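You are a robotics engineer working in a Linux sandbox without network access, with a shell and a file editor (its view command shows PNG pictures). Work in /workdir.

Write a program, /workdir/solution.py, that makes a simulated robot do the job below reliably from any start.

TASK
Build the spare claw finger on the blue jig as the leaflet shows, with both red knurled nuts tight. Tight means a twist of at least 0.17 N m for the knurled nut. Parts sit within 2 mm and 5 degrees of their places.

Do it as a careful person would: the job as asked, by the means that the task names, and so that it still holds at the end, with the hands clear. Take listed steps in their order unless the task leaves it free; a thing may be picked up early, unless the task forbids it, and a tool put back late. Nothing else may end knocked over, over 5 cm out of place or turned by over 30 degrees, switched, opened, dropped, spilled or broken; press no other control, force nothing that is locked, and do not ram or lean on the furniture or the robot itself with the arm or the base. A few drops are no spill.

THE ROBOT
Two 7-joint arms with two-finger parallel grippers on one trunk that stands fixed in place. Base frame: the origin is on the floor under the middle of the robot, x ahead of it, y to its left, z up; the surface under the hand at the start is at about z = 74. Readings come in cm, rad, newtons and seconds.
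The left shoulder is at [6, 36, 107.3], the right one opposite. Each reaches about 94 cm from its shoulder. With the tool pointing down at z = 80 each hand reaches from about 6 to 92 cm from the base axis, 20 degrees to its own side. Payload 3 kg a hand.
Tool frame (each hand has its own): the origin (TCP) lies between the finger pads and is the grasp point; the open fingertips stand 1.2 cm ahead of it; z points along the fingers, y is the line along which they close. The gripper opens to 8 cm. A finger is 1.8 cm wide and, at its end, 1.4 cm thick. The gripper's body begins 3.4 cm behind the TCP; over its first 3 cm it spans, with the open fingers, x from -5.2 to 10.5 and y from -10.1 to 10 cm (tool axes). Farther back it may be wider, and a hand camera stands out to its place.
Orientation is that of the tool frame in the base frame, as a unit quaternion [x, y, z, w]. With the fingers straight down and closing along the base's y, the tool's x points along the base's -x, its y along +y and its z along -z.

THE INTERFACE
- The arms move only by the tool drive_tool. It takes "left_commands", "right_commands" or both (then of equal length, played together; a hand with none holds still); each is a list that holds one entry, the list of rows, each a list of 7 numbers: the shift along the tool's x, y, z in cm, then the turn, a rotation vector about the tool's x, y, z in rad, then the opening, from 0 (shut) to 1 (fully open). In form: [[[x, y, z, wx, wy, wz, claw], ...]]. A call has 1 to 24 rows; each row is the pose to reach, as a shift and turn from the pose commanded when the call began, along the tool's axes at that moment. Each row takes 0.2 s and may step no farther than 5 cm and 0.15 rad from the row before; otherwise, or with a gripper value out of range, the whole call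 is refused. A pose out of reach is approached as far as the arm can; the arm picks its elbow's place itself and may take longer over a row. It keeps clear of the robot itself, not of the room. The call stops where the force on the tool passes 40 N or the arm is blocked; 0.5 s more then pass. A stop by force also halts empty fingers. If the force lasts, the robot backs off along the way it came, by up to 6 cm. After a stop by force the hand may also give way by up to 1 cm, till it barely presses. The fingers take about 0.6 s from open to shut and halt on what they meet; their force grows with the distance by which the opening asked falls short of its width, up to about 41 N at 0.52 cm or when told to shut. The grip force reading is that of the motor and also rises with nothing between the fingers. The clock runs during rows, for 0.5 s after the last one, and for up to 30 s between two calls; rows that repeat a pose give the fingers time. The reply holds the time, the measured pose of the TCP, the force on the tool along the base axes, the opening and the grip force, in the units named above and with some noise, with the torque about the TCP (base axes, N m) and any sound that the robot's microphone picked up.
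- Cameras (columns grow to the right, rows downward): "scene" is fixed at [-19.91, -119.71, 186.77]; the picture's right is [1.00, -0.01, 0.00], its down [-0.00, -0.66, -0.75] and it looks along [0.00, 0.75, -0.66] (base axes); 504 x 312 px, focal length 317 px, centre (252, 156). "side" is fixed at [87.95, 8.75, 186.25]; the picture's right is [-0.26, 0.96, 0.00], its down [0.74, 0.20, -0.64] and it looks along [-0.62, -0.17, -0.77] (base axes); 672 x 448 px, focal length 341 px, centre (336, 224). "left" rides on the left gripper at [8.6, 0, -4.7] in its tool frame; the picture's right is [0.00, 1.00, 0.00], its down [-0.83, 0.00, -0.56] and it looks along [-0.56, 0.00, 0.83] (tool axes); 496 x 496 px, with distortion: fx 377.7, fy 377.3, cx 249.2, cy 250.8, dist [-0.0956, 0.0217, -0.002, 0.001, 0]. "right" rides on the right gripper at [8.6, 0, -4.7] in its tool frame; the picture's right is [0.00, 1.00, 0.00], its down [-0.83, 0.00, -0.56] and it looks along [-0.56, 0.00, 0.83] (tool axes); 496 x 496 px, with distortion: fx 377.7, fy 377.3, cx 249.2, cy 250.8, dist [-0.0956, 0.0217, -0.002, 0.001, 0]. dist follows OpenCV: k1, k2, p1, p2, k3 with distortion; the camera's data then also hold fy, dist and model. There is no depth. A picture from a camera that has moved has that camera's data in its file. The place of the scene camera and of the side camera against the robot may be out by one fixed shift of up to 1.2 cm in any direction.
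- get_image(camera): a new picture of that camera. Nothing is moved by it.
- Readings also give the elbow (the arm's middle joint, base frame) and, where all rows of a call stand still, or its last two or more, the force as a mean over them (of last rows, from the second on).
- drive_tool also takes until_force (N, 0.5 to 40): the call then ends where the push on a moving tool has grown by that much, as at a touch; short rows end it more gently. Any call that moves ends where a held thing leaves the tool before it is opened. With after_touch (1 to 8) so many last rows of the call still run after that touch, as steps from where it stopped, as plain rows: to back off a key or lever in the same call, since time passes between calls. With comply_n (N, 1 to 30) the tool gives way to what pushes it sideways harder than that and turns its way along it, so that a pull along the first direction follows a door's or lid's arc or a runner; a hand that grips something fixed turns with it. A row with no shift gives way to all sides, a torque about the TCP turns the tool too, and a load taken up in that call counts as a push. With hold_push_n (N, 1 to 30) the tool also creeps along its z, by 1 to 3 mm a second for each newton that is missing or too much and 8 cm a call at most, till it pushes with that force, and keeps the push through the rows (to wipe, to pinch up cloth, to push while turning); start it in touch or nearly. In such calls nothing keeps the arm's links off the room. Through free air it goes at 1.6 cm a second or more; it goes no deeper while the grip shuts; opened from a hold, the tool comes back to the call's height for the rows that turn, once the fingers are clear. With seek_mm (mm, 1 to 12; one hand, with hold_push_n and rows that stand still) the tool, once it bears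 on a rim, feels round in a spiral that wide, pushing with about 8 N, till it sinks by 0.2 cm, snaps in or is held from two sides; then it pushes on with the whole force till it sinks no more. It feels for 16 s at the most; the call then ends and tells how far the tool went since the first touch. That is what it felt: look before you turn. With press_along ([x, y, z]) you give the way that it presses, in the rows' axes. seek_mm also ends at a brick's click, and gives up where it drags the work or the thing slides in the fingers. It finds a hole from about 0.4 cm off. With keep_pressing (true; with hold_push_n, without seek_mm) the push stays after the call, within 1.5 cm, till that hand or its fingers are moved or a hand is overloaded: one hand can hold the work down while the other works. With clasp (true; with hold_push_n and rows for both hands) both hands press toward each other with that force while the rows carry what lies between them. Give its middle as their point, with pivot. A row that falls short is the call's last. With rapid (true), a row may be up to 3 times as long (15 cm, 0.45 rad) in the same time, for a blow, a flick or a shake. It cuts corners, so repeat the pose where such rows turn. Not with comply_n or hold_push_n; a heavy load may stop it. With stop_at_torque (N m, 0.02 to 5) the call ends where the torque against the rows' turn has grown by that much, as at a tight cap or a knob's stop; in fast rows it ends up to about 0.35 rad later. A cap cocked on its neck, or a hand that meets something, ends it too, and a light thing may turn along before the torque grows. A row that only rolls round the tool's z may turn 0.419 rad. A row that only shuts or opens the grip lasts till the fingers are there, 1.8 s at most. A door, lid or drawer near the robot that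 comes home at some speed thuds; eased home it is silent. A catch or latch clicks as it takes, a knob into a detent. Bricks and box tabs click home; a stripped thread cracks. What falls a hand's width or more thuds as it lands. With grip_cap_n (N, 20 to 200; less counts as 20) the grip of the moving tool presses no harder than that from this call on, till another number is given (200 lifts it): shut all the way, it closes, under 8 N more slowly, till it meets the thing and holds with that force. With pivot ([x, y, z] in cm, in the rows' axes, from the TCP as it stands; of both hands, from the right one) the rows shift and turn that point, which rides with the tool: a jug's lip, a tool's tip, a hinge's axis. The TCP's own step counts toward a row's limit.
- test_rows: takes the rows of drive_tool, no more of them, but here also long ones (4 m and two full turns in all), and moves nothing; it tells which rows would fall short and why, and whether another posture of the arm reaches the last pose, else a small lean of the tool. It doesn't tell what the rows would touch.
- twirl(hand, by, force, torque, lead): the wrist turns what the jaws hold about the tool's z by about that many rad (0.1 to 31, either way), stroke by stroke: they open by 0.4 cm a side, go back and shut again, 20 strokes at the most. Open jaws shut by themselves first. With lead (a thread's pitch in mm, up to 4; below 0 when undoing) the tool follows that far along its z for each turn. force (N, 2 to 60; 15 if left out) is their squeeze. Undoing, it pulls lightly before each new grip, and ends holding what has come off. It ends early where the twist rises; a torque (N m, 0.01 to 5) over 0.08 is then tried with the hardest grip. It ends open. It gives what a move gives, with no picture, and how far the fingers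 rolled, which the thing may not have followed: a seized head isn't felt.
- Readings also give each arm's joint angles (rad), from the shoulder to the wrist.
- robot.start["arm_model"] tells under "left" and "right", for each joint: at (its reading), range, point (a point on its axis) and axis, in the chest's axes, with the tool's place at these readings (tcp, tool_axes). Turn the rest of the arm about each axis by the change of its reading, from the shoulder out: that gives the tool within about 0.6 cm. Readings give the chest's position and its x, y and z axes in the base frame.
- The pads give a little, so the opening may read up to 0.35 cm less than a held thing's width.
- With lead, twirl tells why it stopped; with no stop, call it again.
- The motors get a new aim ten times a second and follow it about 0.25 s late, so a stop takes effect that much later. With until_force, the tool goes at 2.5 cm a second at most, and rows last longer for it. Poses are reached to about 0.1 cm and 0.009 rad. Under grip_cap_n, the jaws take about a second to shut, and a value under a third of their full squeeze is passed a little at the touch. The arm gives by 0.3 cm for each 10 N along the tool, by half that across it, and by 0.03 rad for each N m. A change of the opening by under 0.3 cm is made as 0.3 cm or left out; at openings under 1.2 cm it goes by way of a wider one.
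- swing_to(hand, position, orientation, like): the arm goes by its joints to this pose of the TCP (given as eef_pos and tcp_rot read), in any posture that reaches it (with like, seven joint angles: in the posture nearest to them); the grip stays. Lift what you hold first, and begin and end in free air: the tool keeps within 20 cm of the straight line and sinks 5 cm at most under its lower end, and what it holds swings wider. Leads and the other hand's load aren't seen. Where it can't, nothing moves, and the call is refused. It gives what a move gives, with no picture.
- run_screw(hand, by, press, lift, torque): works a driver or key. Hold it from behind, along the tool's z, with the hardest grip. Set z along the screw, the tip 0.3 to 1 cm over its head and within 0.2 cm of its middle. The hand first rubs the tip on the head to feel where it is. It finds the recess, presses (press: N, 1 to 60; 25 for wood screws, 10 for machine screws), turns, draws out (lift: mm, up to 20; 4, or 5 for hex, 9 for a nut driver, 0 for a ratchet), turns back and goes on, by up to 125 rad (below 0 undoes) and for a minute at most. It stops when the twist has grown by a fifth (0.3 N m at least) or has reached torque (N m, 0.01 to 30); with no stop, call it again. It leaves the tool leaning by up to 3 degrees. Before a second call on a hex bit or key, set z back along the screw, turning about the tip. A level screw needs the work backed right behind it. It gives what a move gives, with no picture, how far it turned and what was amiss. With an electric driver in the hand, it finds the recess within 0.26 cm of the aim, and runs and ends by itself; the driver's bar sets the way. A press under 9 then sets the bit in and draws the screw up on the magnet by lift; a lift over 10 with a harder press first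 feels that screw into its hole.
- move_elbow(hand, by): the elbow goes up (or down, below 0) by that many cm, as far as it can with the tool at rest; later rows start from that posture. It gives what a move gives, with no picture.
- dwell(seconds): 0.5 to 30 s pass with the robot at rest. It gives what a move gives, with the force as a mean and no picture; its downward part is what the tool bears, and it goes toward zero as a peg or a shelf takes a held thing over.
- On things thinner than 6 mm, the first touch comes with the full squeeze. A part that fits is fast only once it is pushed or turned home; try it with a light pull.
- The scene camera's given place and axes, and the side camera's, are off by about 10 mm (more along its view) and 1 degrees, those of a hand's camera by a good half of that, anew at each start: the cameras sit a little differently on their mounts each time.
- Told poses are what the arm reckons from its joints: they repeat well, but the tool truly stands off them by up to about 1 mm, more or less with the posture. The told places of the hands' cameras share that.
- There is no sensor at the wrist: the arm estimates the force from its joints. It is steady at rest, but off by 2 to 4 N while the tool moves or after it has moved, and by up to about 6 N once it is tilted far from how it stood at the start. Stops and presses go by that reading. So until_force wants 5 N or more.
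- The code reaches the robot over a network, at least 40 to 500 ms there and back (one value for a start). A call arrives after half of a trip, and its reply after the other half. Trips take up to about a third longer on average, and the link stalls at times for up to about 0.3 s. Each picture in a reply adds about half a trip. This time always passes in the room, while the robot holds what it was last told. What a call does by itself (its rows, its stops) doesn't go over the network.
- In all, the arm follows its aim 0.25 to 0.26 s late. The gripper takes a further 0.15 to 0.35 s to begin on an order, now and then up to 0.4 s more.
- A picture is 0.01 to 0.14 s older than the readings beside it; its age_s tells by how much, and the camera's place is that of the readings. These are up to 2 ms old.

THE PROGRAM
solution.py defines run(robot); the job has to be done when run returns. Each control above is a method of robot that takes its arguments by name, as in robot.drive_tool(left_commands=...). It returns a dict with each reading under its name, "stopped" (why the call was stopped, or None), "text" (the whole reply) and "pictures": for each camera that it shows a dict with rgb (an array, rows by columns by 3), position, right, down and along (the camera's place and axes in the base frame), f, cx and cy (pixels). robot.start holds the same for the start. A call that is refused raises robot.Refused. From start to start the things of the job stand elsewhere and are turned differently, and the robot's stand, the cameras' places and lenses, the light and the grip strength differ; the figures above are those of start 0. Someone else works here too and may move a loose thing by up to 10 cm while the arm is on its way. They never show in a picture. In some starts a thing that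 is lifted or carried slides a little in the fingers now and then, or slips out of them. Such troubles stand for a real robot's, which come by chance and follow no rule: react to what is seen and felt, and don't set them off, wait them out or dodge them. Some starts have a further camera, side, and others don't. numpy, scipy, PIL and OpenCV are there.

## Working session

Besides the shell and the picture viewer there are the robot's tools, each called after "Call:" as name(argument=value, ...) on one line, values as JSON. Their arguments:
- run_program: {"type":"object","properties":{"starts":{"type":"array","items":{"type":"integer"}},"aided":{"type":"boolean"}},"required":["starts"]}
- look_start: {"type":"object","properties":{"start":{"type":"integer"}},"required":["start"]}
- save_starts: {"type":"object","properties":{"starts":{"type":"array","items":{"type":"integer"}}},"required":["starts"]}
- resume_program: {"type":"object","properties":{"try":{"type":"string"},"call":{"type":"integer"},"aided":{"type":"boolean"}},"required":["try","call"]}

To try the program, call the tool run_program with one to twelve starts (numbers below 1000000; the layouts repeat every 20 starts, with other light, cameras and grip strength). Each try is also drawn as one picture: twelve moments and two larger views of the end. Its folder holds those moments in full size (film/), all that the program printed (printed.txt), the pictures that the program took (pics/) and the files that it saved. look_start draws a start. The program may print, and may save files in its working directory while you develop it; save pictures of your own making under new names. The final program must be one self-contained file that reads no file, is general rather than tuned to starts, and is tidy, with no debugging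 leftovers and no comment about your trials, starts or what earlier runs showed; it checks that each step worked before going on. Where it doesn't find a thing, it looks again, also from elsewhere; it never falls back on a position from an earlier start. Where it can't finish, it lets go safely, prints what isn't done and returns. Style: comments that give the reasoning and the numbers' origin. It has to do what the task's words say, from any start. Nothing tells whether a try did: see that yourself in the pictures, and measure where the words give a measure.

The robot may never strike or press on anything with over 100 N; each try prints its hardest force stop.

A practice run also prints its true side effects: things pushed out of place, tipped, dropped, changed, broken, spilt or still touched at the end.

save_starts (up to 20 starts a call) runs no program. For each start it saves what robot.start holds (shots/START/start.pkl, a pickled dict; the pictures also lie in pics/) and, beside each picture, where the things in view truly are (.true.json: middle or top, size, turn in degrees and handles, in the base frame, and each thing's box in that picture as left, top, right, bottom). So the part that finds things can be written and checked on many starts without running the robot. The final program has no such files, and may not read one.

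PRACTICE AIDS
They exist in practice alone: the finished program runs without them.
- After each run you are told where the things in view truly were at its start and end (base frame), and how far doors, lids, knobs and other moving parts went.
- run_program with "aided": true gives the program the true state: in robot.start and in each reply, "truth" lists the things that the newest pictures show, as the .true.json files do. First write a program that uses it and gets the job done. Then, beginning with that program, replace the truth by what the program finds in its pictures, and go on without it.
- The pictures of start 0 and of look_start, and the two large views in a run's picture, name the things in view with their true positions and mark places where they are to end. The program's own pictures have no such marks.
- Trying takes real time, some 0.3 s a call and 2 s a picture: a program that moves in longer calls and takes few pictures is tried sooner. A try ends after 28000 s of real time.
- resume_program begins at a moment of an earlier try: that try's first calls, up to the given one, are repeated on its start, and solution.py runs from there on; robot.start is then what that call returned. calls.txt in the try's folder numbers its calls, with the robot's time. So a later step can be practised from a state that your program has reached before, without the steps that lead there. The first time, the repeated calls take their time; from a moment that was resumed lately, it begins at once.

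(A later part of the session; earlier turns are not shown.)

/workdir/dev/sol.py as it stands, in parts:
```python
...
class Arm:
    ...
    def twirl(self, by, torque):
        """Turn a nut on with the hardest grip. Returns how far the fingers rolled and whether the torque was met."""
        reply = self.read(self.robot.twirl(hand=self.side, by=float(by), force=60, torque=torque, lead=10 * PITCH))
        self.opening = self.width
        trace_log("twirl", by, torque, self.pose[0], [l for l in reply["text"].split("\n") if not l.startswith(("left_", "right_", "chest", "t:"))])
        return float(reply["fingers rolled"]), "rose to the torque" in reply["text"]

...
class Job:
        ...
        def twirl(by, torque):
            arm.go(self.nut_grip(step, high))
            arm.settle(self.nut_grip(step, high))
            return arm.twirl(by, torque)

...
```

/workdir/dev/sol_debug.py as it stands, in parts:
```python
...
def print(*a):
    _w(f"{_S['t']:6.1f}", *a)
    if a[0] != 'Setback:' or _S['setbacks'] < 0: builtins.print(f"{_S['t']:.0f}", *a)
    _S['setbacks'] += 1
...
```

Call:
run_program(starts=[100,101,102,103,104,105,106,107,108,109])

```text
start 100: the program ran to its end; ended at 1161 s after 494 calls; force stops 0; side effects: none; picture: runs/033_start100/film.png
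truly, at the start (base frame, cm): hex bolt middle [47.9, -23.3, 77.1], turned 118.0 degrees; finger plate middle [45.5, 21.9, 76.3], turned -77.0 degrees; black spacer middle [58.8, -39.5, 75.0], turned -78.0 degrees; hex bolt middle [59.1, -22.3, 77.1], turned -26.0 degrees; finger plate middle [53.7, 23.8, 76.3], turned -77.0 degrees; black spacer middle [45.4, -36.3, 76.1], turned 80.0 degrees; pivot bushing middle [61.9, -28.1, 74.8], turned 90.0 degrees; grip roller middle [48.2, -31.7, 76.4], turned -8.0 degrees; knurled nut middle [41.8, -23.3, 75.8], turned -43.0 degrees; knurled nut middle [49.7, -17.5, 75.1], turned -14.0 degrees; finger jig middle [53.5, -3.0, 75.2], turned -90.0 degrees; bolt board middle [50.5, -27.5, 75.1], turned -90.0 degrees; plate board middle [49.8, 22.5, 75.0], turned -77.0 degrees; claw finger leaflet middle [78.2, -2.5, 87.3], turned -78.0 degrees
truly, at the end (base frame, cm): hex bolt middle [54.3, -10.6, 78.0], turned 83.0 degrees; finger plate middle [53.0, -2.6, 79.0], turned -90.0 degrees; black spacer middle [54.5, 2.7, 77.8], turned -26.0 degrees; hex bolt middle [54.5, 2.7, 78.0], turned -37.0 degrees; finger plate middle [53.0, -2.6, 76.6], turned -90.0 degrees; black spacer middle [54.3, -10.6, 77.8], turned 80.0 degrees; pivot bushing middle [51.7, 5.5, 77.8], turned -126.0 degrees; grip roller middle [51.9, -9.9, 77.8], turned -8.0 degrees; knurled nut middle [54.3, -10.6, 79.9], turned -65.0 degrees; knurled nut middle [54.5, 2.7, 79.9], turned -88.0 degrees; folded team t-shirt middle [48.9, 52.7, 77.1], turned -89.0 degrees; plate board middle [49.8, 22.5, 75.0], turned -77.0 degrees; bolt board middle [50.5, -27.5, 75.1], turned -90.0 degrees; team t-shirt middle [78.5, 35.8, 76.6], its own corners (two of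 the hem, then the upper outer ends) [[84.0, 38.1, 74.6], [81.4, 33.5, 74.2], [77.6, 39.2, 74.1], [78.6, 21.2, 74.7]], the middle of its top edge [74.5, 32.0, 74.2], 20% lying open
The finger is built and both nuts are tight.

start 101: the program ran to its end; ended at 1063 s after 485 calls; force stops 0; side effects: none; picture: runs/033_start101/film.png
truly, at the start (base frame, cm): finger plate middle [49.8, 33.1, 76.3], turned -72.0 degrees; black spacer middle [63.4, -28.5, 74.7], turned -164.0 degrees; hex bolt middle [55.3, -11.6, 77.1], turned 156.0 degrees; finger plate middle [57.8, 35.7, 76.3], turned -72.0 degrees; pivot bushing middle [56.8, -21.3, 76.5], turned 176.0 degrees; grip roller middle [65.9, -7.9, 75.3], turned -114.0 degrees; knurled nut middle [65.3, -16.8, 75.9], turned -84.0 degrees; knurled nut middle [46.2, -17.1, 75.0], turned 87.0 degrees; finger jig middle [58.5, 7.0, 75.2], turned -90.0 degrees; plate board middle [54.0, 34.0, 75.0], turned -72.0 degrees; bolt board middle [56.9, -16.5, 75.1], turned -103.0 degrees; towel middle [86.2, -26.3, 76.4], its own corners [[91.3, -27.2, 74.1], [94.1, -19.0, 76.4], [90.7, -19.7, 76.6], [75.8, -32.6, 74.1]], 22% lying open; claw finger leaflet middle [86.6, 6.7, 87.3], turned -99.0 degrees
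truly, at the end (base frame, cm): hex bolt middle [59.5, 12.7, 78.0], turned 24.0 degrees; finger plate middle [58.0, 7.4, 79.0], turned -90.0 degrees; black spacer middle [59.5, 12.7, 77.8], turned 109.0 degrees; hex bolt middle [59.3, -0.6, 78.0], turned 144.0 degrees; finger plate middle [58.0, 7.4, 76.6], turned -90.0 degrees; black spacer middle [59.3, -0.6, 77.8], turned 115.0 degrees; pivot bushing middle [56.7, 15.5, 77.8], turned 148.0 degrees; grip roller middle [56.9, 0.1, 77.8], turned 34.0 degrees; knurled nut middle [59.3, -0.6, 79.9], turned -86.0 degrees; knurled nut middle [59.5, 12.7, 79.9], turned 94.0 degrees; folded team t-shirt middle [54.0, 62.7, 77.1], turned -89.0 degrees; plate board middle [54.0, 34.0, 75.0], turned -72.0 degrees; folded team t-shirt middle [54.8, 63.2, 75.0], turned -91.0 degrees; bolt board middle [56.9, -16.5, 75.1], turned -103.0 degrees
The finger is built and both nuts are tight.

start 102: the program ran to its end; ended at 1107 s after 548 calls; force stops 0; side effects: none; picture: runs/033_start102/film.png
truly, at the start (base frame, cm): hex bolt middle [48.2, -15.8, 77.1], turned -9.0 degrees; finger plate middle [46.3, 38.4, 76.3], turned -82.0 degrees; black spacer middle [45.3, -21.6, 75.0], turned 156.0 degrees; hex bolt middle [58.2, -8.2, 77.1], turned -118.0 degrees; finger plate middle [54.7, 39.6, 76.3], turned -82.0 degrees; black spacer middle [60.8, -24.8, 75.0], turned -168.0 degrees; pivot bushing middle [59.4, -16.2, 76.5], turned -76.0 degrees; grip roller middle [50.2, -0.8, 75.1], turned -177.0 degrees; knurled nut middle [45.5, -5.3, 75.0], turned 171.0 degrees; knurled nut middle [61.9, -2.5, 75.0], turned 83.0 degrees; finger jig middle [58.5, 12.0, 75.2], turned -90.0 degrees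; plate board middle [50.7, 38.6, 75.0], turned -82.0 degrees; bolt board middle [55.5, -12.5, 75.1], turned -90.0 degrees; claw finger leaflet middle [88.2, 12.5, 87.3], turned -96.0 degrees
truly, at the end (base frame, cm): hex bolt middle [59.3, 4.4, 78.0], turned -38.0 degrees; finger plate middle [58.0, 12.4, 79.0], turned -90.0 degrees; black spacer middle [59.3, 4.4, 77.8], turned 152.0 degrees; hex bolt middle [59.5, 17.7, 78.0], turned -98.0 degrees; finger plate middle [58.0, 12.4, 76.6], turned -90.0 degrees; black spacer middle [59.5, 17.7, 77.8], turned -120.0 degrees; pivot bushing middle [56.7, 20.5, 77.8], turned -75.0 degrees; grip roller middle [56.9, 5.1, 77.8], turned 125.0 degrees; knurled nut middle [59.3, 4.4, 79.9], turned 173.0 degrees; knurled nut middle [59.5, 17.7, 79.9], turned 22.0 degrees; plate board middle [50.7, 38.6, 75.0], turned -82.0 degrees; folded team t-shirt middle [53.9, 67.7, 77.1], turned -89.0 degrees; folded team t-shirt middle [54.8, 68.2, 75.0], turned -91.0 degrees; bolt board middle [55.5, -12.5, 75.1], turned -90.0 degrees
Setback: the roller does not go in
The finger is built and both nuts are tight.

start 103: the program ran to its end; ended at 1223 s after 610 calls; force stops 0; side effects: none; picture: runs/033_start103/film.png
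truly, at the start (base frame, cm): hex bolt middle [67.0, -16.9, 74.4], turned -91.0 degrees; finger plate middle [54.8, 29.8, 76.3], turned -98.0 degrees; black spacer middle [44.4, -31.3, 75.0], turned -66.0 degrees; hex bolt middle [67.1, -25.8, 74.4], turned 165.0 degrees; finger plate middle [63.2, 28.7, 76.3], turned -98.0 degrees; black spacer middle [47.8, -33.0, 75.0], turned -77.0 degrees; pivot bushing middle [46.7, -14.4, 76.5], turned 7.0 degrees; grip roller middle [58.6, -23.7, 76.4], turned -13.0 degrees; knurled nut middle [47.0, -26.7, 75.8], turned 142.0 degrees; knurled nut middle [50.8, -18.6, 75.8], turned -143.0 degrees; plate board middle [59.1, 28.8, 75.0], turned -98.0 degrees; finger jig middle [58.5, 2.0, 75.2], turned -90.0 degrees; bolt board middle [55.5, -22.5, 75.1], turned -90.0 degrees; team t-shirt middle [83.5, 40.8, 76.6], its own corners (two of the hem, then the upper outer ends) [[89.0, 43.1, 74.6], [86.4, 38.5, 74.2], [82.6, 44.2, 74.1], [83.6, 26.2, 74.7]], the middle of its top edge [79.5, 37.0, 74.2], 20% lying open; claw finger leaflet middle [91.1, 1.2, 87.3], turned -80.0 degrees; folded team t-shirt middle [53.9, 57.7, 77.1], turned -89.0 degrees
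truly, at the end (base frame, cm): hex bolt middle [59.5, 7.7, 78.0], turned -155.0 degrees; finger plate middle [58.0, 2.4, 76.6], turned -90.0 degrees; hex bolt middle [59.3, -5.6, 78.0], turned -38.0 degrees; finger plate middle [58.0, 2.4, 79.0], turned -90.0 degrees; black spacer middle [59.5, 7.7, 77.8], turned 12.0 degrees; pivot bushing middle [56.7, 10.5, 77.8], turned 15.0 degrees; grip roller middle [56.9, -4.9, 77.8], turned -12.0 degrees; knurled nut middle [59.3, -5.6, 79.9], turned 118.0 degrees; knurled nut middle [59.5, 7.7, 79.9], turned -150.0 degrees; folded team t-shirt middle [53.9, 57.7, 77.1], turned -89.0 degrees; folded team t-shirt middle [54.8, 58.2, 75.0], turned -91.0 degrees; bolt board middle [55.5, -22.5, 75.1], turned -90.0 degrees; plate board middle [59.1, 28.8, 75.0], turned -98.0 degrees
Setback: the right hand did not get where it was sent
The finger is built and both nuts are tight.

start 104: the program ran to its end; ended at 1318 s after 728 calls; force stops 0; side effects: none; picture: runs/033_start104/film.png
truly, at the start (base frame, cm): hex bolt middle [44.0, -17.0, 74.4], turned -82.0 degrees; finger plate middle [50.4, 30.9, 76.3], turned -107.0 degrees; black spacer middle [65.8, -30.8, 75.0], turned 21.0 degrees; hex bolt middle [52.1, -16.6, 77.1], turned 12.0 degrees; finger plate middle [58.4, 28.4, 76.3], turned -107.0 degrees; black spacer middle [55.7, -34.2, 75.0], turned -118.0 degrees; pivot bushing middle [65.7, -15.5, 75.2], turned -101.0 degrees; grip roller middle [47.8, -26.6, 76.4], turned -180.0 degrees; knurled nut middle [58.0, -24.2, 75.9], turned 82.0 degrees; knurled nut middle [52.1, -24.7, 75.8], turned 103.0 degrees; plate board middle [54.4, 29.3, 75.0], turned -107.0 degrees;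 finger jig middle [58.5, 2.0, 75.2], turned -90.0 degrees; claw finger leaflet middle [85.3, 1.2, 87.3], turned -83.0 degrees; bolt board middle [55.5, -22.5, 75.1], turned -90.0 degrees; team t-shirt middle [83.5, 40.8, 76.6], its own corners (two of the hem, then the upper outer ends) [[89.0, 43.1, 74.6], [86.4, 38.4, 74.2], [82.6, 44.2, 74.1], [83.7, 26.2, 74.7]], the middle of its top edge [79.5, 37.0, 74.2], 20% lying open; towel middle [86.2, -31.3, 76.4], its own corners [[91.3, -32.2, 74.1], [94.1, -24.0, 76.4], [90.7, -24.7, 76.6], [75.8, -37.6, 74.1]], 22% lying open
truly, at the end (base frame, cm): hex bolt middle [59.3, -5.6, 78.0], turned 83.0 degrees; finger plate middle [58.0, 2.4, 76.6], turned -90.0 degrees; black spacer middle [59.3, -5.6, 77.8], turned 18.0 degrees; hex bolt middle [59.5, 7.7, 78.0], turned -91.0 degrees; finger plate middle [58.0, 2.4, 79.0], turned -90.0 degrees; black spacer middle [59.5, 7.7, 77.8], turned -45.0 degrees; pivot bushing middle [56.7, 10.5, 77.8], turned -85.0 degrees; grip roller middle [56.9, -4.9, 77.8], turned -175.0 degrees; knurled nut middle [59.5, 7.7, 79.9], turned 73.0 degrees; knurled nut middle [59.3, -5.6, 79.9], turned 71.0 degrees; folded team t-shirt middle [54.0, 57.7, 77.1], turned -89.0 degrees; plate board middle [54.4, 29.3, 75.0], turned -107.0 degrees; folded team t-shirt middle [54.8, 58.2, 75.0], turned -91.0 degrees; bolt board middle [55.5, -22.5, 75.1], turned -90.0 degrees
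Setback: the right hand did not get where it was sent
Setback: the bolt does not go in
Setback: the fingers cannot get round the bolt
The finger is built and both nuts are tight.

start 105: the program ran to its end; ended at 1061 s after 532 calls; force stops 0; side effects: none; picture: runs/033_start105/film.png
truly, at the start (base frame, cm): hex bolt middle [60.2, -6.1, 76.0], turned -50.0 degrees; finger plate middle [48.4, 47.0, 76.3], turned -113.0 degrees; black spacer middle [57.3, -16.1, 76.1], turned 78.0 degrees; finger plate middle [56.1, 43.7, 76.3], turned -113.0 degrees; grip roller middle [54.0, -9.3, 76.5], turned -157.0 degrees; knurled nut middle [47.1, 2.5, 75.0], turned 62.0 degrees; plate board middle [52.2, 44.9, 75.0], turned -113.0 degrees; finger jig middle [53.5, 17.0, 75.2], turned -90.0 degrees; towel middle [81.2, -16.3, 76.4], its own corners [[86.3, -17.1, 74.1], [89.2, -9.0, 76.4], [85.7, -9.7, 76.6], [70.8, -22.6, 74.1]], 22% lying open; bolt board middle [50.5, -7.5, 75.1], turned -90.0 degrees; claw finger leaflet middle [80.0, 18.1, 87.3], turned -80.0 degrees; team t-shirt middle [78.5, 55.8, 76.6], its own corners (two of the hem, then the upper outer ends) [[84.0, 58.1, 74.6], [81.4, 53.5, 74.2], [77.6, 59.2, 74.1], [78.6, 41.2, 74.7]], the middle of its top edge [74.5, 52.0, 74.2], 20% lying open
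truly, at the end (base frame, cm): hex bolt middle [54.3, 9.4, 78.0], turned -37.0 degrees; finger plate middle [53.0, 17.4, 79.0], turned -90.0 degrees; black spacer middle [54.3, 9.4, 77.8], turned 91.0 degrees; hex bolt middle [54.5, 22.7, 78.0], turned -38.0 degrees; finger plate middle [53.0, 17.4, 76.6], turned -90.0 degrees; black spacer middle [54.5, 22.7, 77.8], turned 89.0 degrees; pivot bushing middle [51.7, 25.5, 77.8], turned 90.0 degrees; grip roller middle [51.9, 10.1, 77.8], turned 12.0 degrees; knurled nut middle [54.3, 9.4, 79.9], turned 150.0 degrees; knurled nut middle [54.5, 22.7, 79.9], turned 72.0 degrees; folded team t-shirt middle [48.9, 72.7, 77.1], turned -89.0 degrees; plate board middle [52.2, 44.9, 75.0], turned -113.0 degrees; folded team t-shirt middle [49.8, 73.2, 75.0], turned -91.0 degrees; bolt board middle [50.5, -7.5, 75.1], turned -90.0 degrees; team t-shirt middle [78.5, 55.8, 76.6], its own corners (two of the hem, then the upper outer ends) [[84.0, 58.1, 74.6], [81.4, 53.5, 74.2], [77.6, 59.2, 74.1], [78.6, 41.2, 74.7]], the middle of its top edge [74.5, 52.0, 74.2], 20% lying open
The finger is built and both nuts are tight.

start 106: the program ran to its end; ended at 963 s after 407 calls; force stops 0; side effects: none; picture: runs/033_start106/film.png
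truly, at the start (base frame, cm): hex bolt middle [59.3, -17.4, 77.1], turned 40.0 degrees; finger plate middle [47.4, 30.9, 76.3], turned -112.0 degrees; black spacer middle [62.5, -31.1, 75.0], turned 132.0 degrees; finger plate middle [55.2, 27.8, 76.3], turned -112.0 degrees; black spacer middle [42.1, -33.1, 75.0], turned -94.0 degrees; pivot bushing middle [54.1, -26.9, 76.5], turned -19.0 degrees; knurled nut middle [44.7, -22.5, 75.8], turned -90.0 degrees; finger jig middle [53.5, 2.0, 75.2], turned -90.0 degrees; plate board middle [51.2, 28.9, 75.0], turned -112.0 degrees; claw finger leaflet middle [83.1, 0.8, 87.3], turned -100.0 degrees; bolt board middle [50.5, -22.5, 75.1], turned -90.0 degrees; towel middle [81.2, -31.3, 76.4], its own corners [[86.4, -32.1, 74.1], [89.2, -24.0, 76.4], [85.7, -24.7, 76.6], [70.8, -37.6, 74.1]], 22% lying open; team t-shirt middle [78.5, 40.8, 76.6], its own corners (two of the hem, then the upper outer ends) [[84.0, 43.1, 74.6], [81.4, 38.5, 74.2], [77.6, 44.2, 74.1], [78.6, 26.2, 74.7]], the middle of its top edge [74.5, 37.0, 74.2], 20% lying open
truly, at the end (base frame, cm): hex bolt middle [54.3, -5.6, 78.0], turned 22.0 degrees; finger plate middle [53.0, 2.4, 76.6], turned -90.0 degrees; black spacer middle [54.5, 7.7, 77.8], turned 120.0 degrees; hex bolt middle [54.5, 7.7, 78.0], turned 144.0 degrees; finger plate middle [53.0, 2.4, 79.0], turned -90.0 degrees; black spacer middle [54.3, -5.6, 77.8], turned 176.0 degrees; pivot bushing middle [51.7, 10.5, 77.8], turned -26.0 degrees; grip roller middle [51.9, -4.9, 77.8], turned -147.0 degrees; knurled nut middle [54.3, -5.6, 79.9], turned -110.0 degrees; knurled nut middle [54.5, 7.7, 79.9], turned -88.0 degrees; folded team t-shirt middle [48.9, 57.7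, 77.1], turned -89.0 degrees; plate board middle [51.2, 28.9, 75.0], turned -112.0 degrees; folded team t-shirt middle [49.8, 58.2, 75.0], turned -91.0 degrees; bolt board middle [50.5, -22.4, 75.1], turned -90.0 degrees; team t-shirt middle [78.5, 40.8, 76.6], its own corners (two of the hem, then the upper outer ends) [[84.0, 43.1, 74.6], [81.4, 38.5, 74.2], [77.6, 44.2, 74.1], [78.6, 26.2, 74.7]], the middle of its top edge [74.5, 37.0, 74.2], 20% lying open
The finger is built and both nuts are tight.

start 107: the program ran to its end; ended at 985 s after 483 calls; force stops 0; side effects: none; picture: runs/033_start107/film.png
truly, at the start (base frame, cm): hex bolt middle [48.5, -2.8, 76.0], turned 17.0 degrees; finger plate middle [41.9, 36.9, 76.3], turned -67.0 degrees; black spacer middle [61.2, -26.3, 75.0], turned -147.0 degrees; hex bolt middle [47.2, -10.3, 77.1], turned -101.0 degrees; finger plate middle [49.6, 40.2, 76.3], turned -67.0 degrees; black spacer middle [45.2, -25.2, 75.0], turned -52.0 degrees; pivot bushing middle [61.9, -12.5, 74.8], turned 84.0 degrees; grip roller middle [41.6, -10.8, 76.4], turned -162.0 degrees; knurled nut middle [43.0, -15.6, 75.8], turned -59.0 degrees; knurled nut middle [41.1, -3.5, 75.1], turned 85.0 degrees; bolt board middle [50.2, -12.6, 75.1], turned -95.0 degrees; finger jig middle [53.5, 12.0, 75.2], turned -90.0 degrees; claw finger leaflet middle [86.6, 11.2, 87.3], turned -84.0 degrees; towel middle [81.2, -21.3, 76.4], its own corners [[86.3, -22.2, 74.1], [89.1, -14.0, 76.4], [85.7, -14.7, 76.6], [70.8, -27.6, 74.1]], 22% lying open; plate board middle [46.0, 38.2, 75.0], turned -67.0 degrees
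truly, at the end (base frame, cm): hex bolt middle [54.5, 17.7, 78.0], turned 22.0 degrees; finger plate middle [53.0, 12.4, 76.6], turned -90.0 degrees; black spacer middle [54.5, 17.7, 77.8], turned -154.0 degrees; hex bolt middle [54.3, 4.4, 78.0], turned -96.0 degrees; finger plate middle [53.0, 12.4, 79.0], turned -90.0 degrees; black spacer middle [54.3, 4.4, 77.8], turned -49.0 degrees; pivot bushing middle [51.7, 20.5, 77.8], turned -101.0 degrees; grip roller middle [51.9, 5.1, 77.8], turned -150.0 degrees; knurled nut middle [54.3, 4.4, 79.9], turned -81.0 degrees; knurled nut middle [54.5, 17.7, 79.9], turned -69.0 degrees; folded team t-shirt middle [49.0, 67.7, 77.1], turned -89.0 degrees; plate board middle [46.0, 38.2, 75.0], turned -67.0 degrees; folded team t-shirt middle [49.8, 68.2, 75.0], turned -91.0 degrees; bolt board middle [50.2, -12.6, 75.1], turned -95.0 degrees; team t-shirt middle [78.5, 50.8, 76.6], its own corners (two of the hem, then the upper outer ends) [[84.0, 53.1, 74.6], [81.4, 48.4, 74.2], [77.6, 54.2, 74.1], [78.7, 36.2, 74.7]], the middle of its top edge [74.5, 47.0, 74.2], 20% lying open
The finger is built and both nuts are tight.

start 108: the program ran to its end; ended at 1676 s after 645 calls; force stops 0; side effects: none; picture: runs/033_start108/film.png
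truly, at the start (base frame, cm): hex bolt middle [59.0, 1.7, 77.1], turned 74.0 degrees; finger plate middle [50.0, 45.1, 76.3], turned -89.0 degrees; black spacer middle [48.5, -13.3, 76.1], turned -122.0 degrees; hex bolt middle [48.2, -4.0, 77.1], turned -77.0 degrees; finger plate middle [58.4, 45.2, 76.3], turned -89.0 degrees; black spacer middle [58.1, -21.6, 75.0], turned -2.0 degrees; pivot bushing middle [44.1, -3.7, 76.5], turned 146.0 degrees; grip roller middle [55.3, -6.7, 76.4], turned 107.0 degrees; knurled nut middle [48.5, 4.6, 74.7], turned 39.0 degrees; plate board middle [54.3, 44.8, 75.0], turned -89.0 degrees; finger jig middle [53.5, 17.0, 75.2], turned -90.0 degrees; bolt board middle [52.2, -6.8, 75.1], turned -81.0 degrees; claw finger leaflet middle [82.2, 17.3, 87.3], turned -105.0 degrees; team t-shirt middle [78.5, 55.8, 76.6], its own corners (two of the hem, then the upper outer ends) [[84.0, 58.1, 74.6], [81.4, 53.5, 74.2], [77.6, 59.2, 74.1], [78.6, 41.2, 74.7]], the middle of its top edge [74.5, 52.0, 74.2], 20% lying open; towel middle [81.2, -16.3, 76.4], its own corners [[86.3, -17.1, 74.1], [89.2, -9.0, 76.4], [85.7, -9.7, 76.6], [70.8, -22.6, 74.1]], 22% lying open
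truly, at the end (base frame, cm): finger plate middle [53.0, 17.3, 79.0], turned -90.0 degrees; black spacer middle [54.3, 9.3, 77.8], turned -123.0 degrees; finger plate middle [53.0, 17.3, 76.6], turned -90.0 degrees; black spacer middle [54.5, 22.6, 77.8], turned -9.0 degrees; pivot bushing middle [51.7, 25.4, 77.8], turned 150.0 degrees; grip roller middle [51.9, 10.0, 77.8], turned 113.0 degrees; knurled nut middle [54.2, 9.4, 79.9], turned -124.0 degrees; knurled nut middle [54.5, 22.6, 79.9], turned 122.0 degrees; folded team t-shirt middle [48.9, 72.7, 77.1], turned -89.0 degrees; plate board middle [54.3, 44.8, 75.0], turned -89.0 degrees; folded team t-shirt middle [49.8, 73.2, 75.0], turned -91.0 degrees; bolt board middle [52.2, -6.8, 75.1], turned -81.0 degrees; team t-shirt middle [78.5, 55.8, 76.6], its own corners (two of the hem, then the upper outer ends) [[84.0, 58.1, 74.6], [81.4, 53.5, 74.2], [77.6, 59.2, 74.1], [78.6, 41.2, 74.7]], the middle of its top edge [74.5, 52.0, 74.2], 20% lying open
Setback: the spacer is not where it was seen
Setback: the nut does not get tight
Setback: the nut does not get tight
Setback: the nut does not get tight
Setback: the nut does not get tight
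Not done: tightening a nut

start 109: the program ran to its end; ended at 976 s after 510 calls; force stops 0; side effects: none; picture: runs/033_start109/film.png
truly, at the start (base frame, cm): hex bolt middle [59.0, -19.7, 77.1], turned 103.0 degrees; finger plate middle [49.2, 34.4, 76.3], turned -103.0 degrees; black spacer middle [42.9, -24.4, 75.0], turned 60.0 degrees; hex bolt middle [51.1, -7.9, 76.0], turned -27.0 degrees; finger plate middle [57.3, 32.4, 76.3], turned -103.0 degrees; black spacer middle [51.0, -26.2, 76.1], turned -87.0 degrees; pivot bushing middle [46.6, -22.6, 76.5], turned -121.0 degrees; grip roller middle [49.3, -17.8, 76.4], turned 45.0 degrees; knurled nut middle [65.5, -22.5, 75.0], turned 26.0 degrees; knurled nut middle [65.8, -7.8, 75.1], turned 117.0 degrees; finger jig middle [58.5, 7.0, 75.2], turned -90.0 degrees; plate board middle [53.2, 33.0, 75.0], turned -103.0 degrees; bolt board middle [55.5, -17.5, 75.1], turned -90.0 degrees; claw finger leaflet middle [82.0, 4.4, 87.3], turned -90.0 degrees; team t-shirt middle [83.5, 45.8, 76.6], its own corners (two of the hem, then the upper outer ends) [[89.0, 48.1, 74.6], [86.4, 43.4, 74.2], [82.6, 49.2, 74.1], [83.7, 31.2, 74.7]], the middle of its top edge [79.5, 42.0, 74.2], 20% lying open
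truly, at the end (base frame, cm): hex bolt middle [59.3, -0.6, 78.0], turned 83.0 degrees; finger plate middle [58.0, 7.4, 79.0], turned -90.0 degrees; black spacer middle [59.5, 12.7, 77.8], turned 57.0 degrees; hex bolt middle [59.5, 12.7, 78.0], turned -37.0 degrees; finger plate middle [58.0, 7.4, 76.6], turned -90.0 degrees; black spacer middle [59.3, -0.6, 77.8], turned -95.0 degrees; pivot bushing middle [56.7, 15.5, 77.8], turned -119.0 degrees; grip roller middle [56.9, 0.1, 77.8], turned 47.0 degrees; knurled nut middle [59.5, 12.7, 79.9], turned -176.0 degrees; knurled nut middle [59.3, -0.6, 79.9], turned -123.0 degrees; folded team t-shirt middle [54.0, 62.7, 77.1], turned -89.0 degrees; plate board middle [53.2, 33.0, 75.0], turned -103.0 degrees; folded team t-shirt middle [54.8, 63.2, 75.0], turned -91.0 degrees; bolt board middle [55.5, -17.5, 75.1], turned -90.0 degrees
Setback: the nut has been moved
The finger is built and both nuts are tight.
```

```bash
cd /workdir/runs/033_start108; ls; grep -n "twirl" calls.txt | cut -c1-170 | head -60
```

```text
calls.txt
film
film.png
pics
printed.txt
solution.py
399:399 608.2 s twirl
401:401 668.3 s twirl
405:405 709.2 s twirl
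408:408 726.5 s twirl
411:411 744.1 s twirl
415:415 763.6 s twirl
418:418 782.1 s twirl
424:424 803.5 s twirl
437:437 833.7 s twirl
440:440 854.1 s twirl
443:443 872.5 s twirl
446:446 892.8 s twirl
449:449 911.0 s twirl
454:454 933.6 s twirl
458:458 952.6 s twirl
462:462 973.3 s twirl
465:465 992.0 s twirl
471:471 1014.7 s twirl
486:486 1045.2 s twirl
489:489 1065.7 s twirl
492:492 1083.3 s twirl
495:495 1103.0 s twirl
498:498 1121.2 s twirl
501:501 1140.3 s twirl
504:504 1157.8 s twirl
507:507 1176.8 s twirl
511:511 1197.6 s twirl
517:517 1219.8 s twirl
593:593 1397.8 s twirl
596:596 1458.7 s twirl
601:601 1501.2 s twirl
604:604 1519.0 s twirl
607:607 1547.0 s twirl
609:609 1562.2 s twirl
612:612 1590.2 s twirl
617:617 1606.4 s twirl
633:633 1647.0 s twirl
636:636 1664.2 s twirl
```

```bash
cd /workdir; sed -n 395,412p runs/033_start108/calls.txt; cat > solution.py <<'EOF'
import numpy as np
def show(tag, r):
    print(tag, 't', r['t'], np.round(r['right_eef_pos'],2), 'w', r['right_width'], 'F', r['right_finger_force'], 'M', np.round(r['right_moment'],3), 'j7', round(r['right_joint angles'][6],2),
          [l[:260] for l in r['text'].split('\n') if not l.startswith(('left_', 'right_', 'chest', 't:'))])
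def run(robot):
    show('dwell', robot.dwell(seconds=0.5))
    for by, tq in ((4, 0.25), (3, 0.17), (3, 0.17), (3, 0.12)):
        show(f'twirl {by} {tq}', robot.twirl(hand='right', by=by, force=60, torque=tq, lead=1.0))
    show('shut', robot.drive_tool(right_commands=[[[0,0,0,0,0,0,0]]], grip_cap_n=200))
    show('dwell', robot.dwell(seconds=1))
    for k in range(8):
        show('roll', robot.drive_tool(right_commands=[[[0,0,0,0,0,0.02,0],[0,0,0,0,0,0.04,0],[0,0,0,0,0,0.04,0]]]))
    show('open', robot.drive_tool(right_commands=[[[0,0,0,0,0,0,0.4]]]))
    show('dwell', robot.dwell(seconds=1))
EOF
```

```text
395 543.8 s drive_tool
396 545.2 s drive_tool
397 550.8 s drive_tool
398 552.6 s drive_tool
399 608.2 s twirl
400 613.2 s drive_tool
401 668.3 s twirl
402 673.4 s drive_tool
403 674.2 s drive_tool
404 675.0 s drive_tool
405 709.2 s twirl
406 714.6 s drive_tool
407 715.6 s drive_tool
408 726.5 s twirl
409 731.9 s drive_tool
410 733.2 s drive_tool
411 744.1 s twirl
412 749.7 s drive_tool
```

Call:
resume_program(try="033_start108", call=404, aided=true)

```text
start 108: the program ran to its end; ended at 759 s after 17 calls; force stops 0; side effects: none; picture: runs/034_start108/film.png
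truly, at the start (base frame, cm): hex bolt middle [59.0, 1.7, 77.1], turned 74.0 degrees; finger plate middle [50.0, 45.1, 76.3], turned -89.0 degrees; black spacer middle [48.5, -13.3, 76.1], turned -122.0 degrees; hex bolt middle [48.2, -4.0, 77.1], turned -77.0 degrees; finger plate middle [58.4, 45.2, 76.3], turned -89.0 degrees; black spacer middle [58.1, -21.6, 75.0], turned -2.0 degrees; pivot bushing middle [44.1, -3.7, 76.5], turned 146.0 degrees; grip roller middle [55.3, -6.7, 76.4], turned 107.0 degrees; knurled nut middle [48.5, 4.6, 74.7], turned 39.0 degrees; plate board middle [54.3, 44.8, 75.0], turned -89.0 degrees; finger jig middle [53.5, 17.0, 75.2], turned -90.0 degrees; bolt board middle [52.2, -6.8, 75.1], turned -81.0 degrees; claw finger leaflet middle [82.2, 17.3, 87.3], turned -105.0 degrees; team t-shirt middle [78.5, 55.8, 76.6], its own corners (two of the hem, then the upper outer ends) [[84.0, 58.1, 74.6], [81.4, 53.5, 74.2], [77.6, 59.2, 74.1], [78.6, 41.2, 74.7]], the middle of its top edge [74.5, 52.0, 74.2], 20% lying open; towel middle [81.2, -16.3, 76.4], its own corners [[86.3, -17.1, 74.1], [89.2, -9.0, 76.4], [85.7, -9.7, 76.6], [70.8, -22.6, 74.1]], 22% lying open
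truly, at the end (base frame, cm): finger plate middle [53.0, 17.4, 79.0], turned -91.0 degrees; black spacer middle [54.3, 9.4, 77.8], turned -123.0 degrees; finger plate middle [53.0, 17.4, 76.6], turned -90.0 degrees; grip roller middle [51.9, 10.1, 77.8], turned 112.0 degrees; knurled nut middle [54.3, 9.4, 79.9], turned -90.0 degrees; knurled nut middle [48.5, 4.6, 74.7], turned 39.0 degrees; finger jig middle [53.5, 17.0, 75.2], turned -90.0 degrees; bolt board middle [52.2, -6.8, 75.1], turned -81.0 degrees; folded team t-shirt middle [48.9, 72.7, 77.1], turned -89.0 degrees; claw finger leaflet middle [82.2, 17.3, 87.3], turned -105.0 degrees; plate board middle [54.3, 44.8, 75.0], turned -89.0 degrees; folded team t-shirt middle [49.8, 73.2, 75.0], turned -91.0 degrees; towel middle [81.2, -16.3, 76.4], its own corners [[86.3, -17.1, 74.1], [89.2, -9.0, 76.4], [85.7, -9.7, 76.6], [70.8, -22.6, 74.1]], 22% lying open; team t-shirt middle [78.5, 55.8, 76.6], its own corners (two of the hem, then the upper outer ends) [[84.0, 58.1, 74.6], [81.4, 53.5, 74.2], [77.6, 59.2, 74.1], [78.6, 41.2, 74.7]], the middle of its top edge [74.5, 52.0, 74.2], 20% lying open
dwell t 676.2 [54.24  9.38 80.86] w 3.53 F 0.0 M [ 0.4  -0.14 -0.02] j7 -1.46 []
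twirl 4 0.25 t 685.2 [54.31  9.42 80.81] w 3.53 F 0.1 M [ 0.08 -0.13 -0.03] j7 2.07 ['fingers rolled: 3.997', 'strokes: 2']
twirl 3 0.17 t 709.6 [54.37  9.43 80.79] w 3.53 F 0.2 M [ 0.18 -0.2  -0.15] j7 1.09 ['fingers rolled: 1.449', 'strokes: 3', 'stopped: the twist at the wrist rose to the torque asked for']
twirl 3 0.17 t 724.2 [54.34  9.39 80.79] w 3.53 F 0.0 M [0.04 0.09 0.  ] j7 1.55 ['fingers rolled: 0.471', 'strokes: 2', 'stopped: the twist at the wrist rose to the torque asked for']
twirl 3 0.12 t 743.3 [54.41  9.29 80.81] w 3.53 F 0.0 M [ 0.03 -0.1  -0.07] j7 1.58 ['fingers rolled: 0.035', 'strokes: 2', 'stopped: the twist at the wrist rose to the torque asked for']
shut t 744.5 [54.41  9.29 80.81] w 2.23 F 25.0 M [ 0.01 -0.1  -0.08] j7 1.58 ["right joints allow a turn about the tool's z of: [0.873, -5.76]"]
dwell t 746.1 [54.41  9.29 80.81] w 2.23 F 25.6 M [ 0.02 -0.1  -0.09] j7 1.58 []
roll t 747.3 [54.4   9.28 80.81] w 2.23 F 24.8 M [-0.04 -0.24 -0.02] j7 1.62 ["right joints allow a turn about the tool's z of: [0.873, -5.934]"]
roll t 748.6 [54.39  9.3  80.81] w 2.23 F 24.7 M [ 0.1  -0.19  0.05] j7 1.65 ["right joints allow a turn about the tool's z of: [0.873, -5.934]"]
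roll t 749.8 [54.37  9.31 80.81] w 2.22 F 24.8 M [ 0.27 -0.23  0.02] j7 1.68 ["right joints allow a turn about the tool's z of: [0.698, -5.934]"]
roll t 751.0 [54.38  9.29 80.81] w 2.22 F 25.1 M [ 0.13 -0.03 -0.08] j7 1.72 ["right joints allow a turn about the tool's z of: [0.698, -5.934]"]
roll t 752.3 [54.38  9.27 80.81] w 2.23 F 24.3 M [ 0.15 -0.19 -0.08] j7 1.76 ["right joints allow a turn about the tool's z of: [0.698, -6.109]"]
roll t 753.5 [54.37  9.28 80.81] w 2.23 F 25.5 M [ 0.23 -0.37 -0.02] j7 1.79 ["right joints allow a turn about the tool's z of: [0.698, -6.109]"]
roll t 754.7 [54.37  9.28 80.81] w 2.22 F 25.4 M [ 0.11 -0.31  0.01] j7 1.82 ["right joints allow a turn about the tool's z of: [0.698, -6.109]"]
roll t 756.0 [54.36  9.27 80.81] w 2.22 F 25.5 M [ 0.16 -0.18  0.  ] j7 1.86 ["right joints allow a turn about the tool's z of: [0.524, -6.109]"]
open t 757.2 [54.36  9.27 80.81] w 3.22 F 0.0 M [ 0.18 -0.12 -0.09] j7 1.86 ["right joints allow a turn about the tool's z of: [0.524, -6.109]"]
dwell t 758.8 [54.36  9.27 80.81] w 3.22 F 0.1 M [ 0.18 -0.13 -0.1 ] j7 1.86 []
```

```bash
cd /workdir; cat > solution.py <<'EOF'
import numpy as np
def run(robot):
    def yaw():
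        T = robot.get_image(camera='right').get('truth', [])
        return [(round(t['yaw'],1), round(t['centre'][2],3)) for t in T if t['name'] == 'knurled nut' and t['centre'][2] > 79]
    def show(tag, r, y=True):
        print(tag, 't', r['t'], 'Mz', np.round(r['right_moment'][2],3), 'j7', round(r['right_joint angles'][6],2),
          [l[:60] for l in r['text'].split('\n') if not l.startswith(('left_', 'right', 'chest', 't:'))], yaw() if y else '')
    def tw(by, tq, force=60): show(f'twirl {by} {tq} {force}', robot.twirl(hand='right', by=by, force=force, torque=tq, lead=0.0 if by < 4 else 1.0))
    def home():
        j = robot.dwell(seconds=0.5)['right_joint angles'][6]
        robot.drive_tool(right_commands=[[[0,0,0,0,0,a,0.42] for a in np.linspace(0, -1.46 - j, 16)[1:]]])
    def proof(tq, by):
        home()
        robot.drive_tool(right_commands=[[[0,0,0,0,0,0,0]]], grip_cap_n=200)
        show(f'  roll {by} {tq}', robot.drive_tool(right_commands=[[[0,0,0,0,0,a,0] for a in np.linspace(0, by, 21)[1:]]], stop_at_torque=tq), False)
        show('  open', robot.drive_tool(right_commands=[[[0,0,0,0,0,0,0.42]]]))
    tw(4, 0.25)
    for tq in (0.1, 0.14, 0.17, 0.2, 0.25, 0.25):
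        home(); tw(3, tq)
    home(); tw(3, 0.17)
    home(); tw(3, 0.17, 15)
    for tq, by in ((0.17, 0.4), (0.17, 1.0), (0.2, 0.4), (0.2, 1.0), (0.25, 0.4), (0.25, 1.0), (0.3, 1.0)):
        proof(tq, by)
EOF
```

```text
(no output)
```

Call:
resume_program(try="033_start108", call=404, aided=true)

```text
start 108: the program ran to its end; ended at 908 s after 76 calls; force stops 0; side effects: none; picture: runs/035_start108/film.png
truly, at the start (base frame, cm): hex bolt middle [59.0, 1.7, 77.1], turned 74.0 degrees; finger plate middle [50.0, 45.1, 76.3], turned -89.0 degrees; black spacer middle [48.5, -13.3, 76.1], turned -122.0 degrees; hex bolt middle [48.2, -4.0, 77.1], turned -77.0 degrees; finger plate middle [58.4, 45.2, 76.3], turned -89.0 degrees; black spacer middle [58.1, -21.6, 75.0], turned -2.0 degrees; pivot bushing middle [44.1, -3.7, 76.5], turned 146.0 degrees; grip roller middle [55.3, -6.7, 76.4], turned 107.0 degrees; knurled nut middle [48.5, 4.6, 74.7], turned 39.0 degrees; plate board middle [54.3, 44.8, 75.0], turned -89.0 degrees; finger jig middle [53.5, 17.0, 75.2], turned -90.0 degrees; bolt board middle [52.2, -6.8, 75.1], turned -81.0 degrees; claw finger leaflet middle [82.2, 17.3, 87.3], turned -105.0 degrees; team t-shirt middle [78.5, 55.8, 76.6], its own corners (two of the hem, then the upper outer ends) [[84.0, 58.1, 74.6], [81.4, 53.5, 74.2], [77.6, 59.2, 74.1], [78.6, 41.2, 74.7]], the middle of its top edge [74.5, 52.0, 74.2], 20% lying open; towel middle [81.2, -16.3, 76.4], its own corners [[86.3, -17.1, 74.1], [89.2, -9.0, 76.4], [85.7, -9.7, 76.6], [70.8, -22.6, 74.1]], 22% lying open
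truly, at the end (base frame, cm): hex bolt middle [54.5, 22.7, 78.0], turned 90.0 degrees; finger plate middle [53.1, 17.4, 79.0], turned -91.0 degrees; black spacer middle [54.3, 9.4, 77.8], turned -123.0 degrees; finger plate middle [53.0, 17.4, 76.6], turned -90.0 degrees; black spacer middle [54.6, 22.7, 77.8], turned -10.0 degrees; pivot bushing middle [51.8, 25.5, 77.8], turned 150.0 degrees; grip roller middle [51.9, 10.1, 77.8], turned 111.0 degrees; knurled nut middle [54.3, 9.4, 79.9], turned -105.0 degrees; knurled nut middle [48.5, 4.6, 74.7], turned 39.0 degrees; finger jig middle [53.5, 17.0, 75.2], turned -90.0 degrees; bolt board middle [52.2, -6.8, 75.1], turned -81.0 degrees; folded team t-shirt middle [48.9, 72.7, 77.1], turned -89.0 degrees; claw finger leaflet middle [82.2, 17.3, 87.3], turned -105.0 degrees; plate board middle [54.3, 44.8, 75.0], turned -89.0 degrees; folded team t-shirt middle [49.8, 73.2, 75.0], turned -91.0 degrees; towel middle [81.2, -16.3, 76.4], its own corners [[86.3, -17.1, 74.1], [89.2, -9.0, 76.4], [85.7, -9.7, 76.6], [70.8, -22.6, 74.1]], 22% lying open
twirl 4 0.25 60 t 684.1 Mz -0.1 j7 2.08 ['fingers rolled: 3.997', 'strokes: 2'] [(13.0, 79.9)]
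twirl 3 0.1 60 t 704.2 Mz -0.07 j7 0.43 ['fingers rolled: 1.484', 'strokes: 3', 'stopped: the twist at the wrist rose to the torque asked for'] [(-80.0, 79.9)]
twirl 3 0.14 60 t 722.0 Mz -0.08 j7 -1.03 ['fingers rolled: 0.035', 'strokes: 2', 'stopped: the twist at the wrist rose to the torque asked for'] [(-79.0, 79.9)]
twirl 3 0.17 60 t 739.8 Mz -0.07 j7 -1.23 ['fingers rolled: 0.035', 'strokes: 2', 'stopped: the twist at the wrist rose to the torque asked for'] [(-86.0, 79.9)]
twirl 3 0.2 60 t 755.5 Mz -0.06 j7 1.21 ['fingers rolled: 3.002', 'strokes: 2'] [(-94.0, 79.9)]
twirl 3 0.25 60 t 771.9 Mz -0.16 j7 1.51 ['fingers rolled: 3.002', 'strokes: 2'] [(-96.0, 79.9)]
twirl 3 0.25 60 t 787.1 Mz -0.19 j7 1.55 ['fingers rolled: 3.002', 'strokes: 2'] [(-97.0, 79.9)]
twirl 3 0.17 60 t 804.1 Mz -0.05 j7 1.55 ['fingers rolled: 3.002', 'strokes: 2'] [(-99.0, 79.9)]
twirl 3 0.17 15 t 821.5 Mz -0.08 j7 1.54 ['fingers rolled: 3.002', 'strokes: 2'] [(-100.0, 79.9)]
  roll 0.4 0.17 t 831.5 Mz -0.08 j7 -0.95 ['stopped in row 11 (right hand): the torque grew by the amoun'] 
  open t 832.8 Mz -0.09 j7 -0.95 [] [(-100.0, 79.9)]
  roll 1.0 0.17 t 840.0 Mz -0.09 j7 -1.33 ['stopped in row 3 (right hand): the torque grew by the amount'] 
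  open t 841.2 Mz -0.02 j7 -1.33 [] [(-100.0, 79.9)]
  roll 0.4 0.2 t 854.0 Mz 0.0 j7 -1.1 [] 
  open t 855.1 Mz -0.12 j7 -1.09 [] [(-102.0, 79.9)]
  roll 1.0 0.2 t 865.7 Mz -0.11 j7 -0.93 ['stopped in row 12 (right hand): the torque grew by the amoun'] 
  open t 866.9 Mz -0.13 j7 -0.93 [] [(-102.0, 79.9)]
  roll 0.4 0.25 t 877.5 Mz -0.04 j7 -1.05 [] 
  open t 878.6 Mz -0.16 j7 -1.05 [] [(-103.0, 79.9)]
  roll 1.0 0.25 t 891.7 Mz 0.05 j7 -0.53 [] 
  open t 892.9 Mz -0.03 j7 -0.53 [] [(-104.0, 79.9)]
  roll 1.0 0.3 t 906.6 Mz -0.01 j7 -0.47 [] 
  open t 907.6 Mz -0.04 j7 -0.47 [] [(-105.0, 79.9)]
```

```bash
cd /workdir; for s in 100 101 102 103 104 105 106 107 109; do echo -n "$s: "; grep twirl runs/033_start$s/calls.txt | awk '{printf "%s@%d ", $1, $2}'; echo; done; grep -h "twirl" runs/028_start*/log.txt | cut -c1-150 | head -24
```

```text
100: 382@683 384@743 386@797 388@812 476@1022 478@1083 481@1125 485@1146 
101: 385@607 388@668 391@708 394@725 397@743 400@767 463@924 467@986 472@1029 476@1050 
102: 462@713 464@773 466@813 469@833 530@975 534@1037 536@1077 539@1095 
103: 544@870 549@933 552@968 555@984 595@1100 597@1160 599@1194 601@1210 
104: 666@977 670@1038 672@1072 674@1087 710@1196 713@1256 715@1290 718@1307 
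105: 444@675 447@736 451@773 453@790 513@932 515@992 520@1031 523@1049 
106: 349@573 351@633 353@683 355@700 392@815 394@875 396@936 398@950 
107: 390@596 394@658 399@694 404@713 466@863 468@923 470@956 474@973 
109: 417@580 419@640 422@678 427@698 489@844 493@905 495@944 501@965 
 592.0 twirl: 15.00 0.25 [59.29 -0.64 81.2 ] ['fingers rolled: 14.992', 'strokes: 6'] 
 652.3 twirl: 15.00 0.25 [59.29 -0.63 80.94] ['fingers rolled: 14.992', 'strokes: 6'] 
 685.5 twirl: 9.10 0.25 [59.36 -0.51 80.78] ['fingers rolled: 5.428', 'strokes: 4', 'stopped: the twist at the wrist rose to the torque asked for'] 
 701.5 twirl: 3 0.17 [59.24 -0.55 80.78] ['fingers rolled: 0.035', 'strokes: 2', 'stopped: the twist at the wrist rose to the torque asked for'] 
 848.4 twirl: 15.00 0.25 [59.43 12.72 81.02] ['fingers rolled: 14.992', 'strokes: 6'] 
 909.5 twirl: 15.00 0.25 [59.51 12.69 80.89] ['fingers rolled: 14.992', 'strokes: 6'] 
 945.4 twirl: 9.10 0.25 [59.55 12.73 80.81] ['fingers rolled: 5.672', 'strokes: 4', 'stopped: the twist at the wrist rose to the torque asked for'] 
 962.2 twirl: 3 0.17 [59.57 12.62 80.72] ['fingers rolled: 0.017', 'strokes: 2', 'stopped: the twist at the wrist rose to the torque asked for'] 
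 993.3 twirl: 3 0.17 [59.32 -0.6  80.74] ['fingers rolled: 0.017', 'strokes: 2', 'stopped: the twist at the wrist rose to the torque asked for'] 
 623.4 twirl: 15.00 0.25 [59.31  4.41 81.02] ['fingers rolled: 14.992', 'strokes: 6'] 
 683.5 twirl: 15.00 0.25 [59.25  4.38 80.79] ['fingers rolled: 14.992', 'strokes: 6'] 
 724.5 twirl: 9.10 0.25 [59.27  4.42 80.74] ['fingers rolled: 9.093', 'strokes: 4'] 
 744.0 twirl: 3 0.17 [59.25  4.45 80.75] ['fingers rolled: 0.052', 'strokes: 2', 'stopped: the twist at the wrist rose to the torque asked for'] 
 886.7 twirl: 15.00 0.25 [59.48 17.71 81.05] ['fingers rolled: 14.992', 'strokes: 6'] 
 946.6 twirl: 15.00 0.25 [59.56 17.69 80.86] ['fingers rolled: 14.992', 'strokes: 6'] 
 989.7 twirl: 9.10 0.25 [59.47 17.72 80.8 ] ['fingers rolled: 9.093', 'strokes: 4'] 
1009.5 twirl: 3 0.17 [59.45 17.69 80.72] ['fingers rolled: 0.017', 'strokes: 2', 'stopped: the twist at the wrist rose to the torque asked for'] 
1041.5 twirl: 3 0.17 [59.14  4.47 80.81] ['fingers rolled: 0.035', 'strokes: 2', 'stopped: the twist at the wrist rose to the torque asked for'] 
 749.9 twirl: 15.00 0.25 [59.4  -5.57 81.15] ['fingers rolled: 14.992', 'strokes: 6'] 
 812.6 twirl: 15.00 0.25 [59.34 -5.64 80.81] ['fingers rolled: 14.992', 'strokes: 6'] 
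 852.5 twirl: 9.10 0.25 [59.3  -5.54 80.8 ] ['fingers rolled: 9.093', 'strokes: 4'] 
 871.9 twirl: 3 0.17 [59.38 -5.6  80.77] ['fingers rolled: 0.035', 'strokes: 2', 'stopped: the twist at the wrist rose to the torque asked for'] 
 991.7 twirl: 15.00 0.25 [59.55  7.76 81.17] ['fingers rolled: 14.992', 'strokes: 6'] 
1051.7 twirl: 15.00 0.25 [59.6   7.77 80.83] ['fingers rolled: 14.992', 'strokes: 6'] 
```

```bash
cd /workdir; grep twirl runs/028_start61/calls.txt | head -4; cat > solution.py <<'EOF'
import numpy as np
def run(robot):
    def yaw():
        T = robot.get_image(camera='right').get('truth', [])
        return [(t['name'][:5], t['yaw']) for t in T if t['name'] in ('knurled nut', 'hex bolt', 'finger plate', 'finger jig') and (t['centre'][2] > 77.5 and t['centre'][1] < 9 or t['name'] == 'finger jig')]
    def show(tag, r, y=True):
        print(tag, 'F', r['right_finger_force'], 'Mz', np.round(r['right_moment'][2],3), 'j7', round(r['right_joint angles'][6],2),
          [l[:30] for l in r['text'].split('\n') if not l.startswith(('left_', 'right', 'chest', 't:', 'strokes'))], yaw() if y else '')
    def tw(by, tq, force=60): show(f'twirl {by} {tq}', robot.twirl(hand='right', by=by, force=force, torque=tq, lead=0.0 if by < 4 else 1.0))
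    j0 = robot.dwell(seconds=0.5)['right_joint angles'][6]
    def home():
        j = robot.dwell(seconds=0.5)['right_joint angles'][6]
        robot.drive_tool(right_commands=[[[0,0,0,0,0,a,0.42] for a in np.linspace(0, j0 - j, 16)[1:]]])
    def proof(tq, by):
        home()
        r = robot.drive_tool(right_commands=[[[0,0,0,0,0,0,0]]], grip_cap_n=200)
        show(f'  roll {by} {tq}', robot.drive_tool(right_commands=[[[0,0,0,0,0,a,0] for a in np.linspace(0, by, 21)[1:]]], stop_at_torque=tq), False)
        show('  open', robot.drive_tool(right_commands=[[[0,0,0,0,0,0,0.42]]]))
    tw(4, 0.25); home()
    tw(3, 0.05)
    for tq in (0.1, 0.14, 0.17, 0.2, 0.23, 0.26, 0.3, 0.35, 0.35, 0.35):
        home(); tw(3, tq)
    for tq, by in ((0.17, 0.4), (0.25, 0.4), (0.3, 0.4), (0.35, 0.4)):
        proof(tq, by)
EOF
```

```text
393 592.0 s twirl
396 652.3 s twirl
398 685.5 s twirl
400 701.5 s twirl
```

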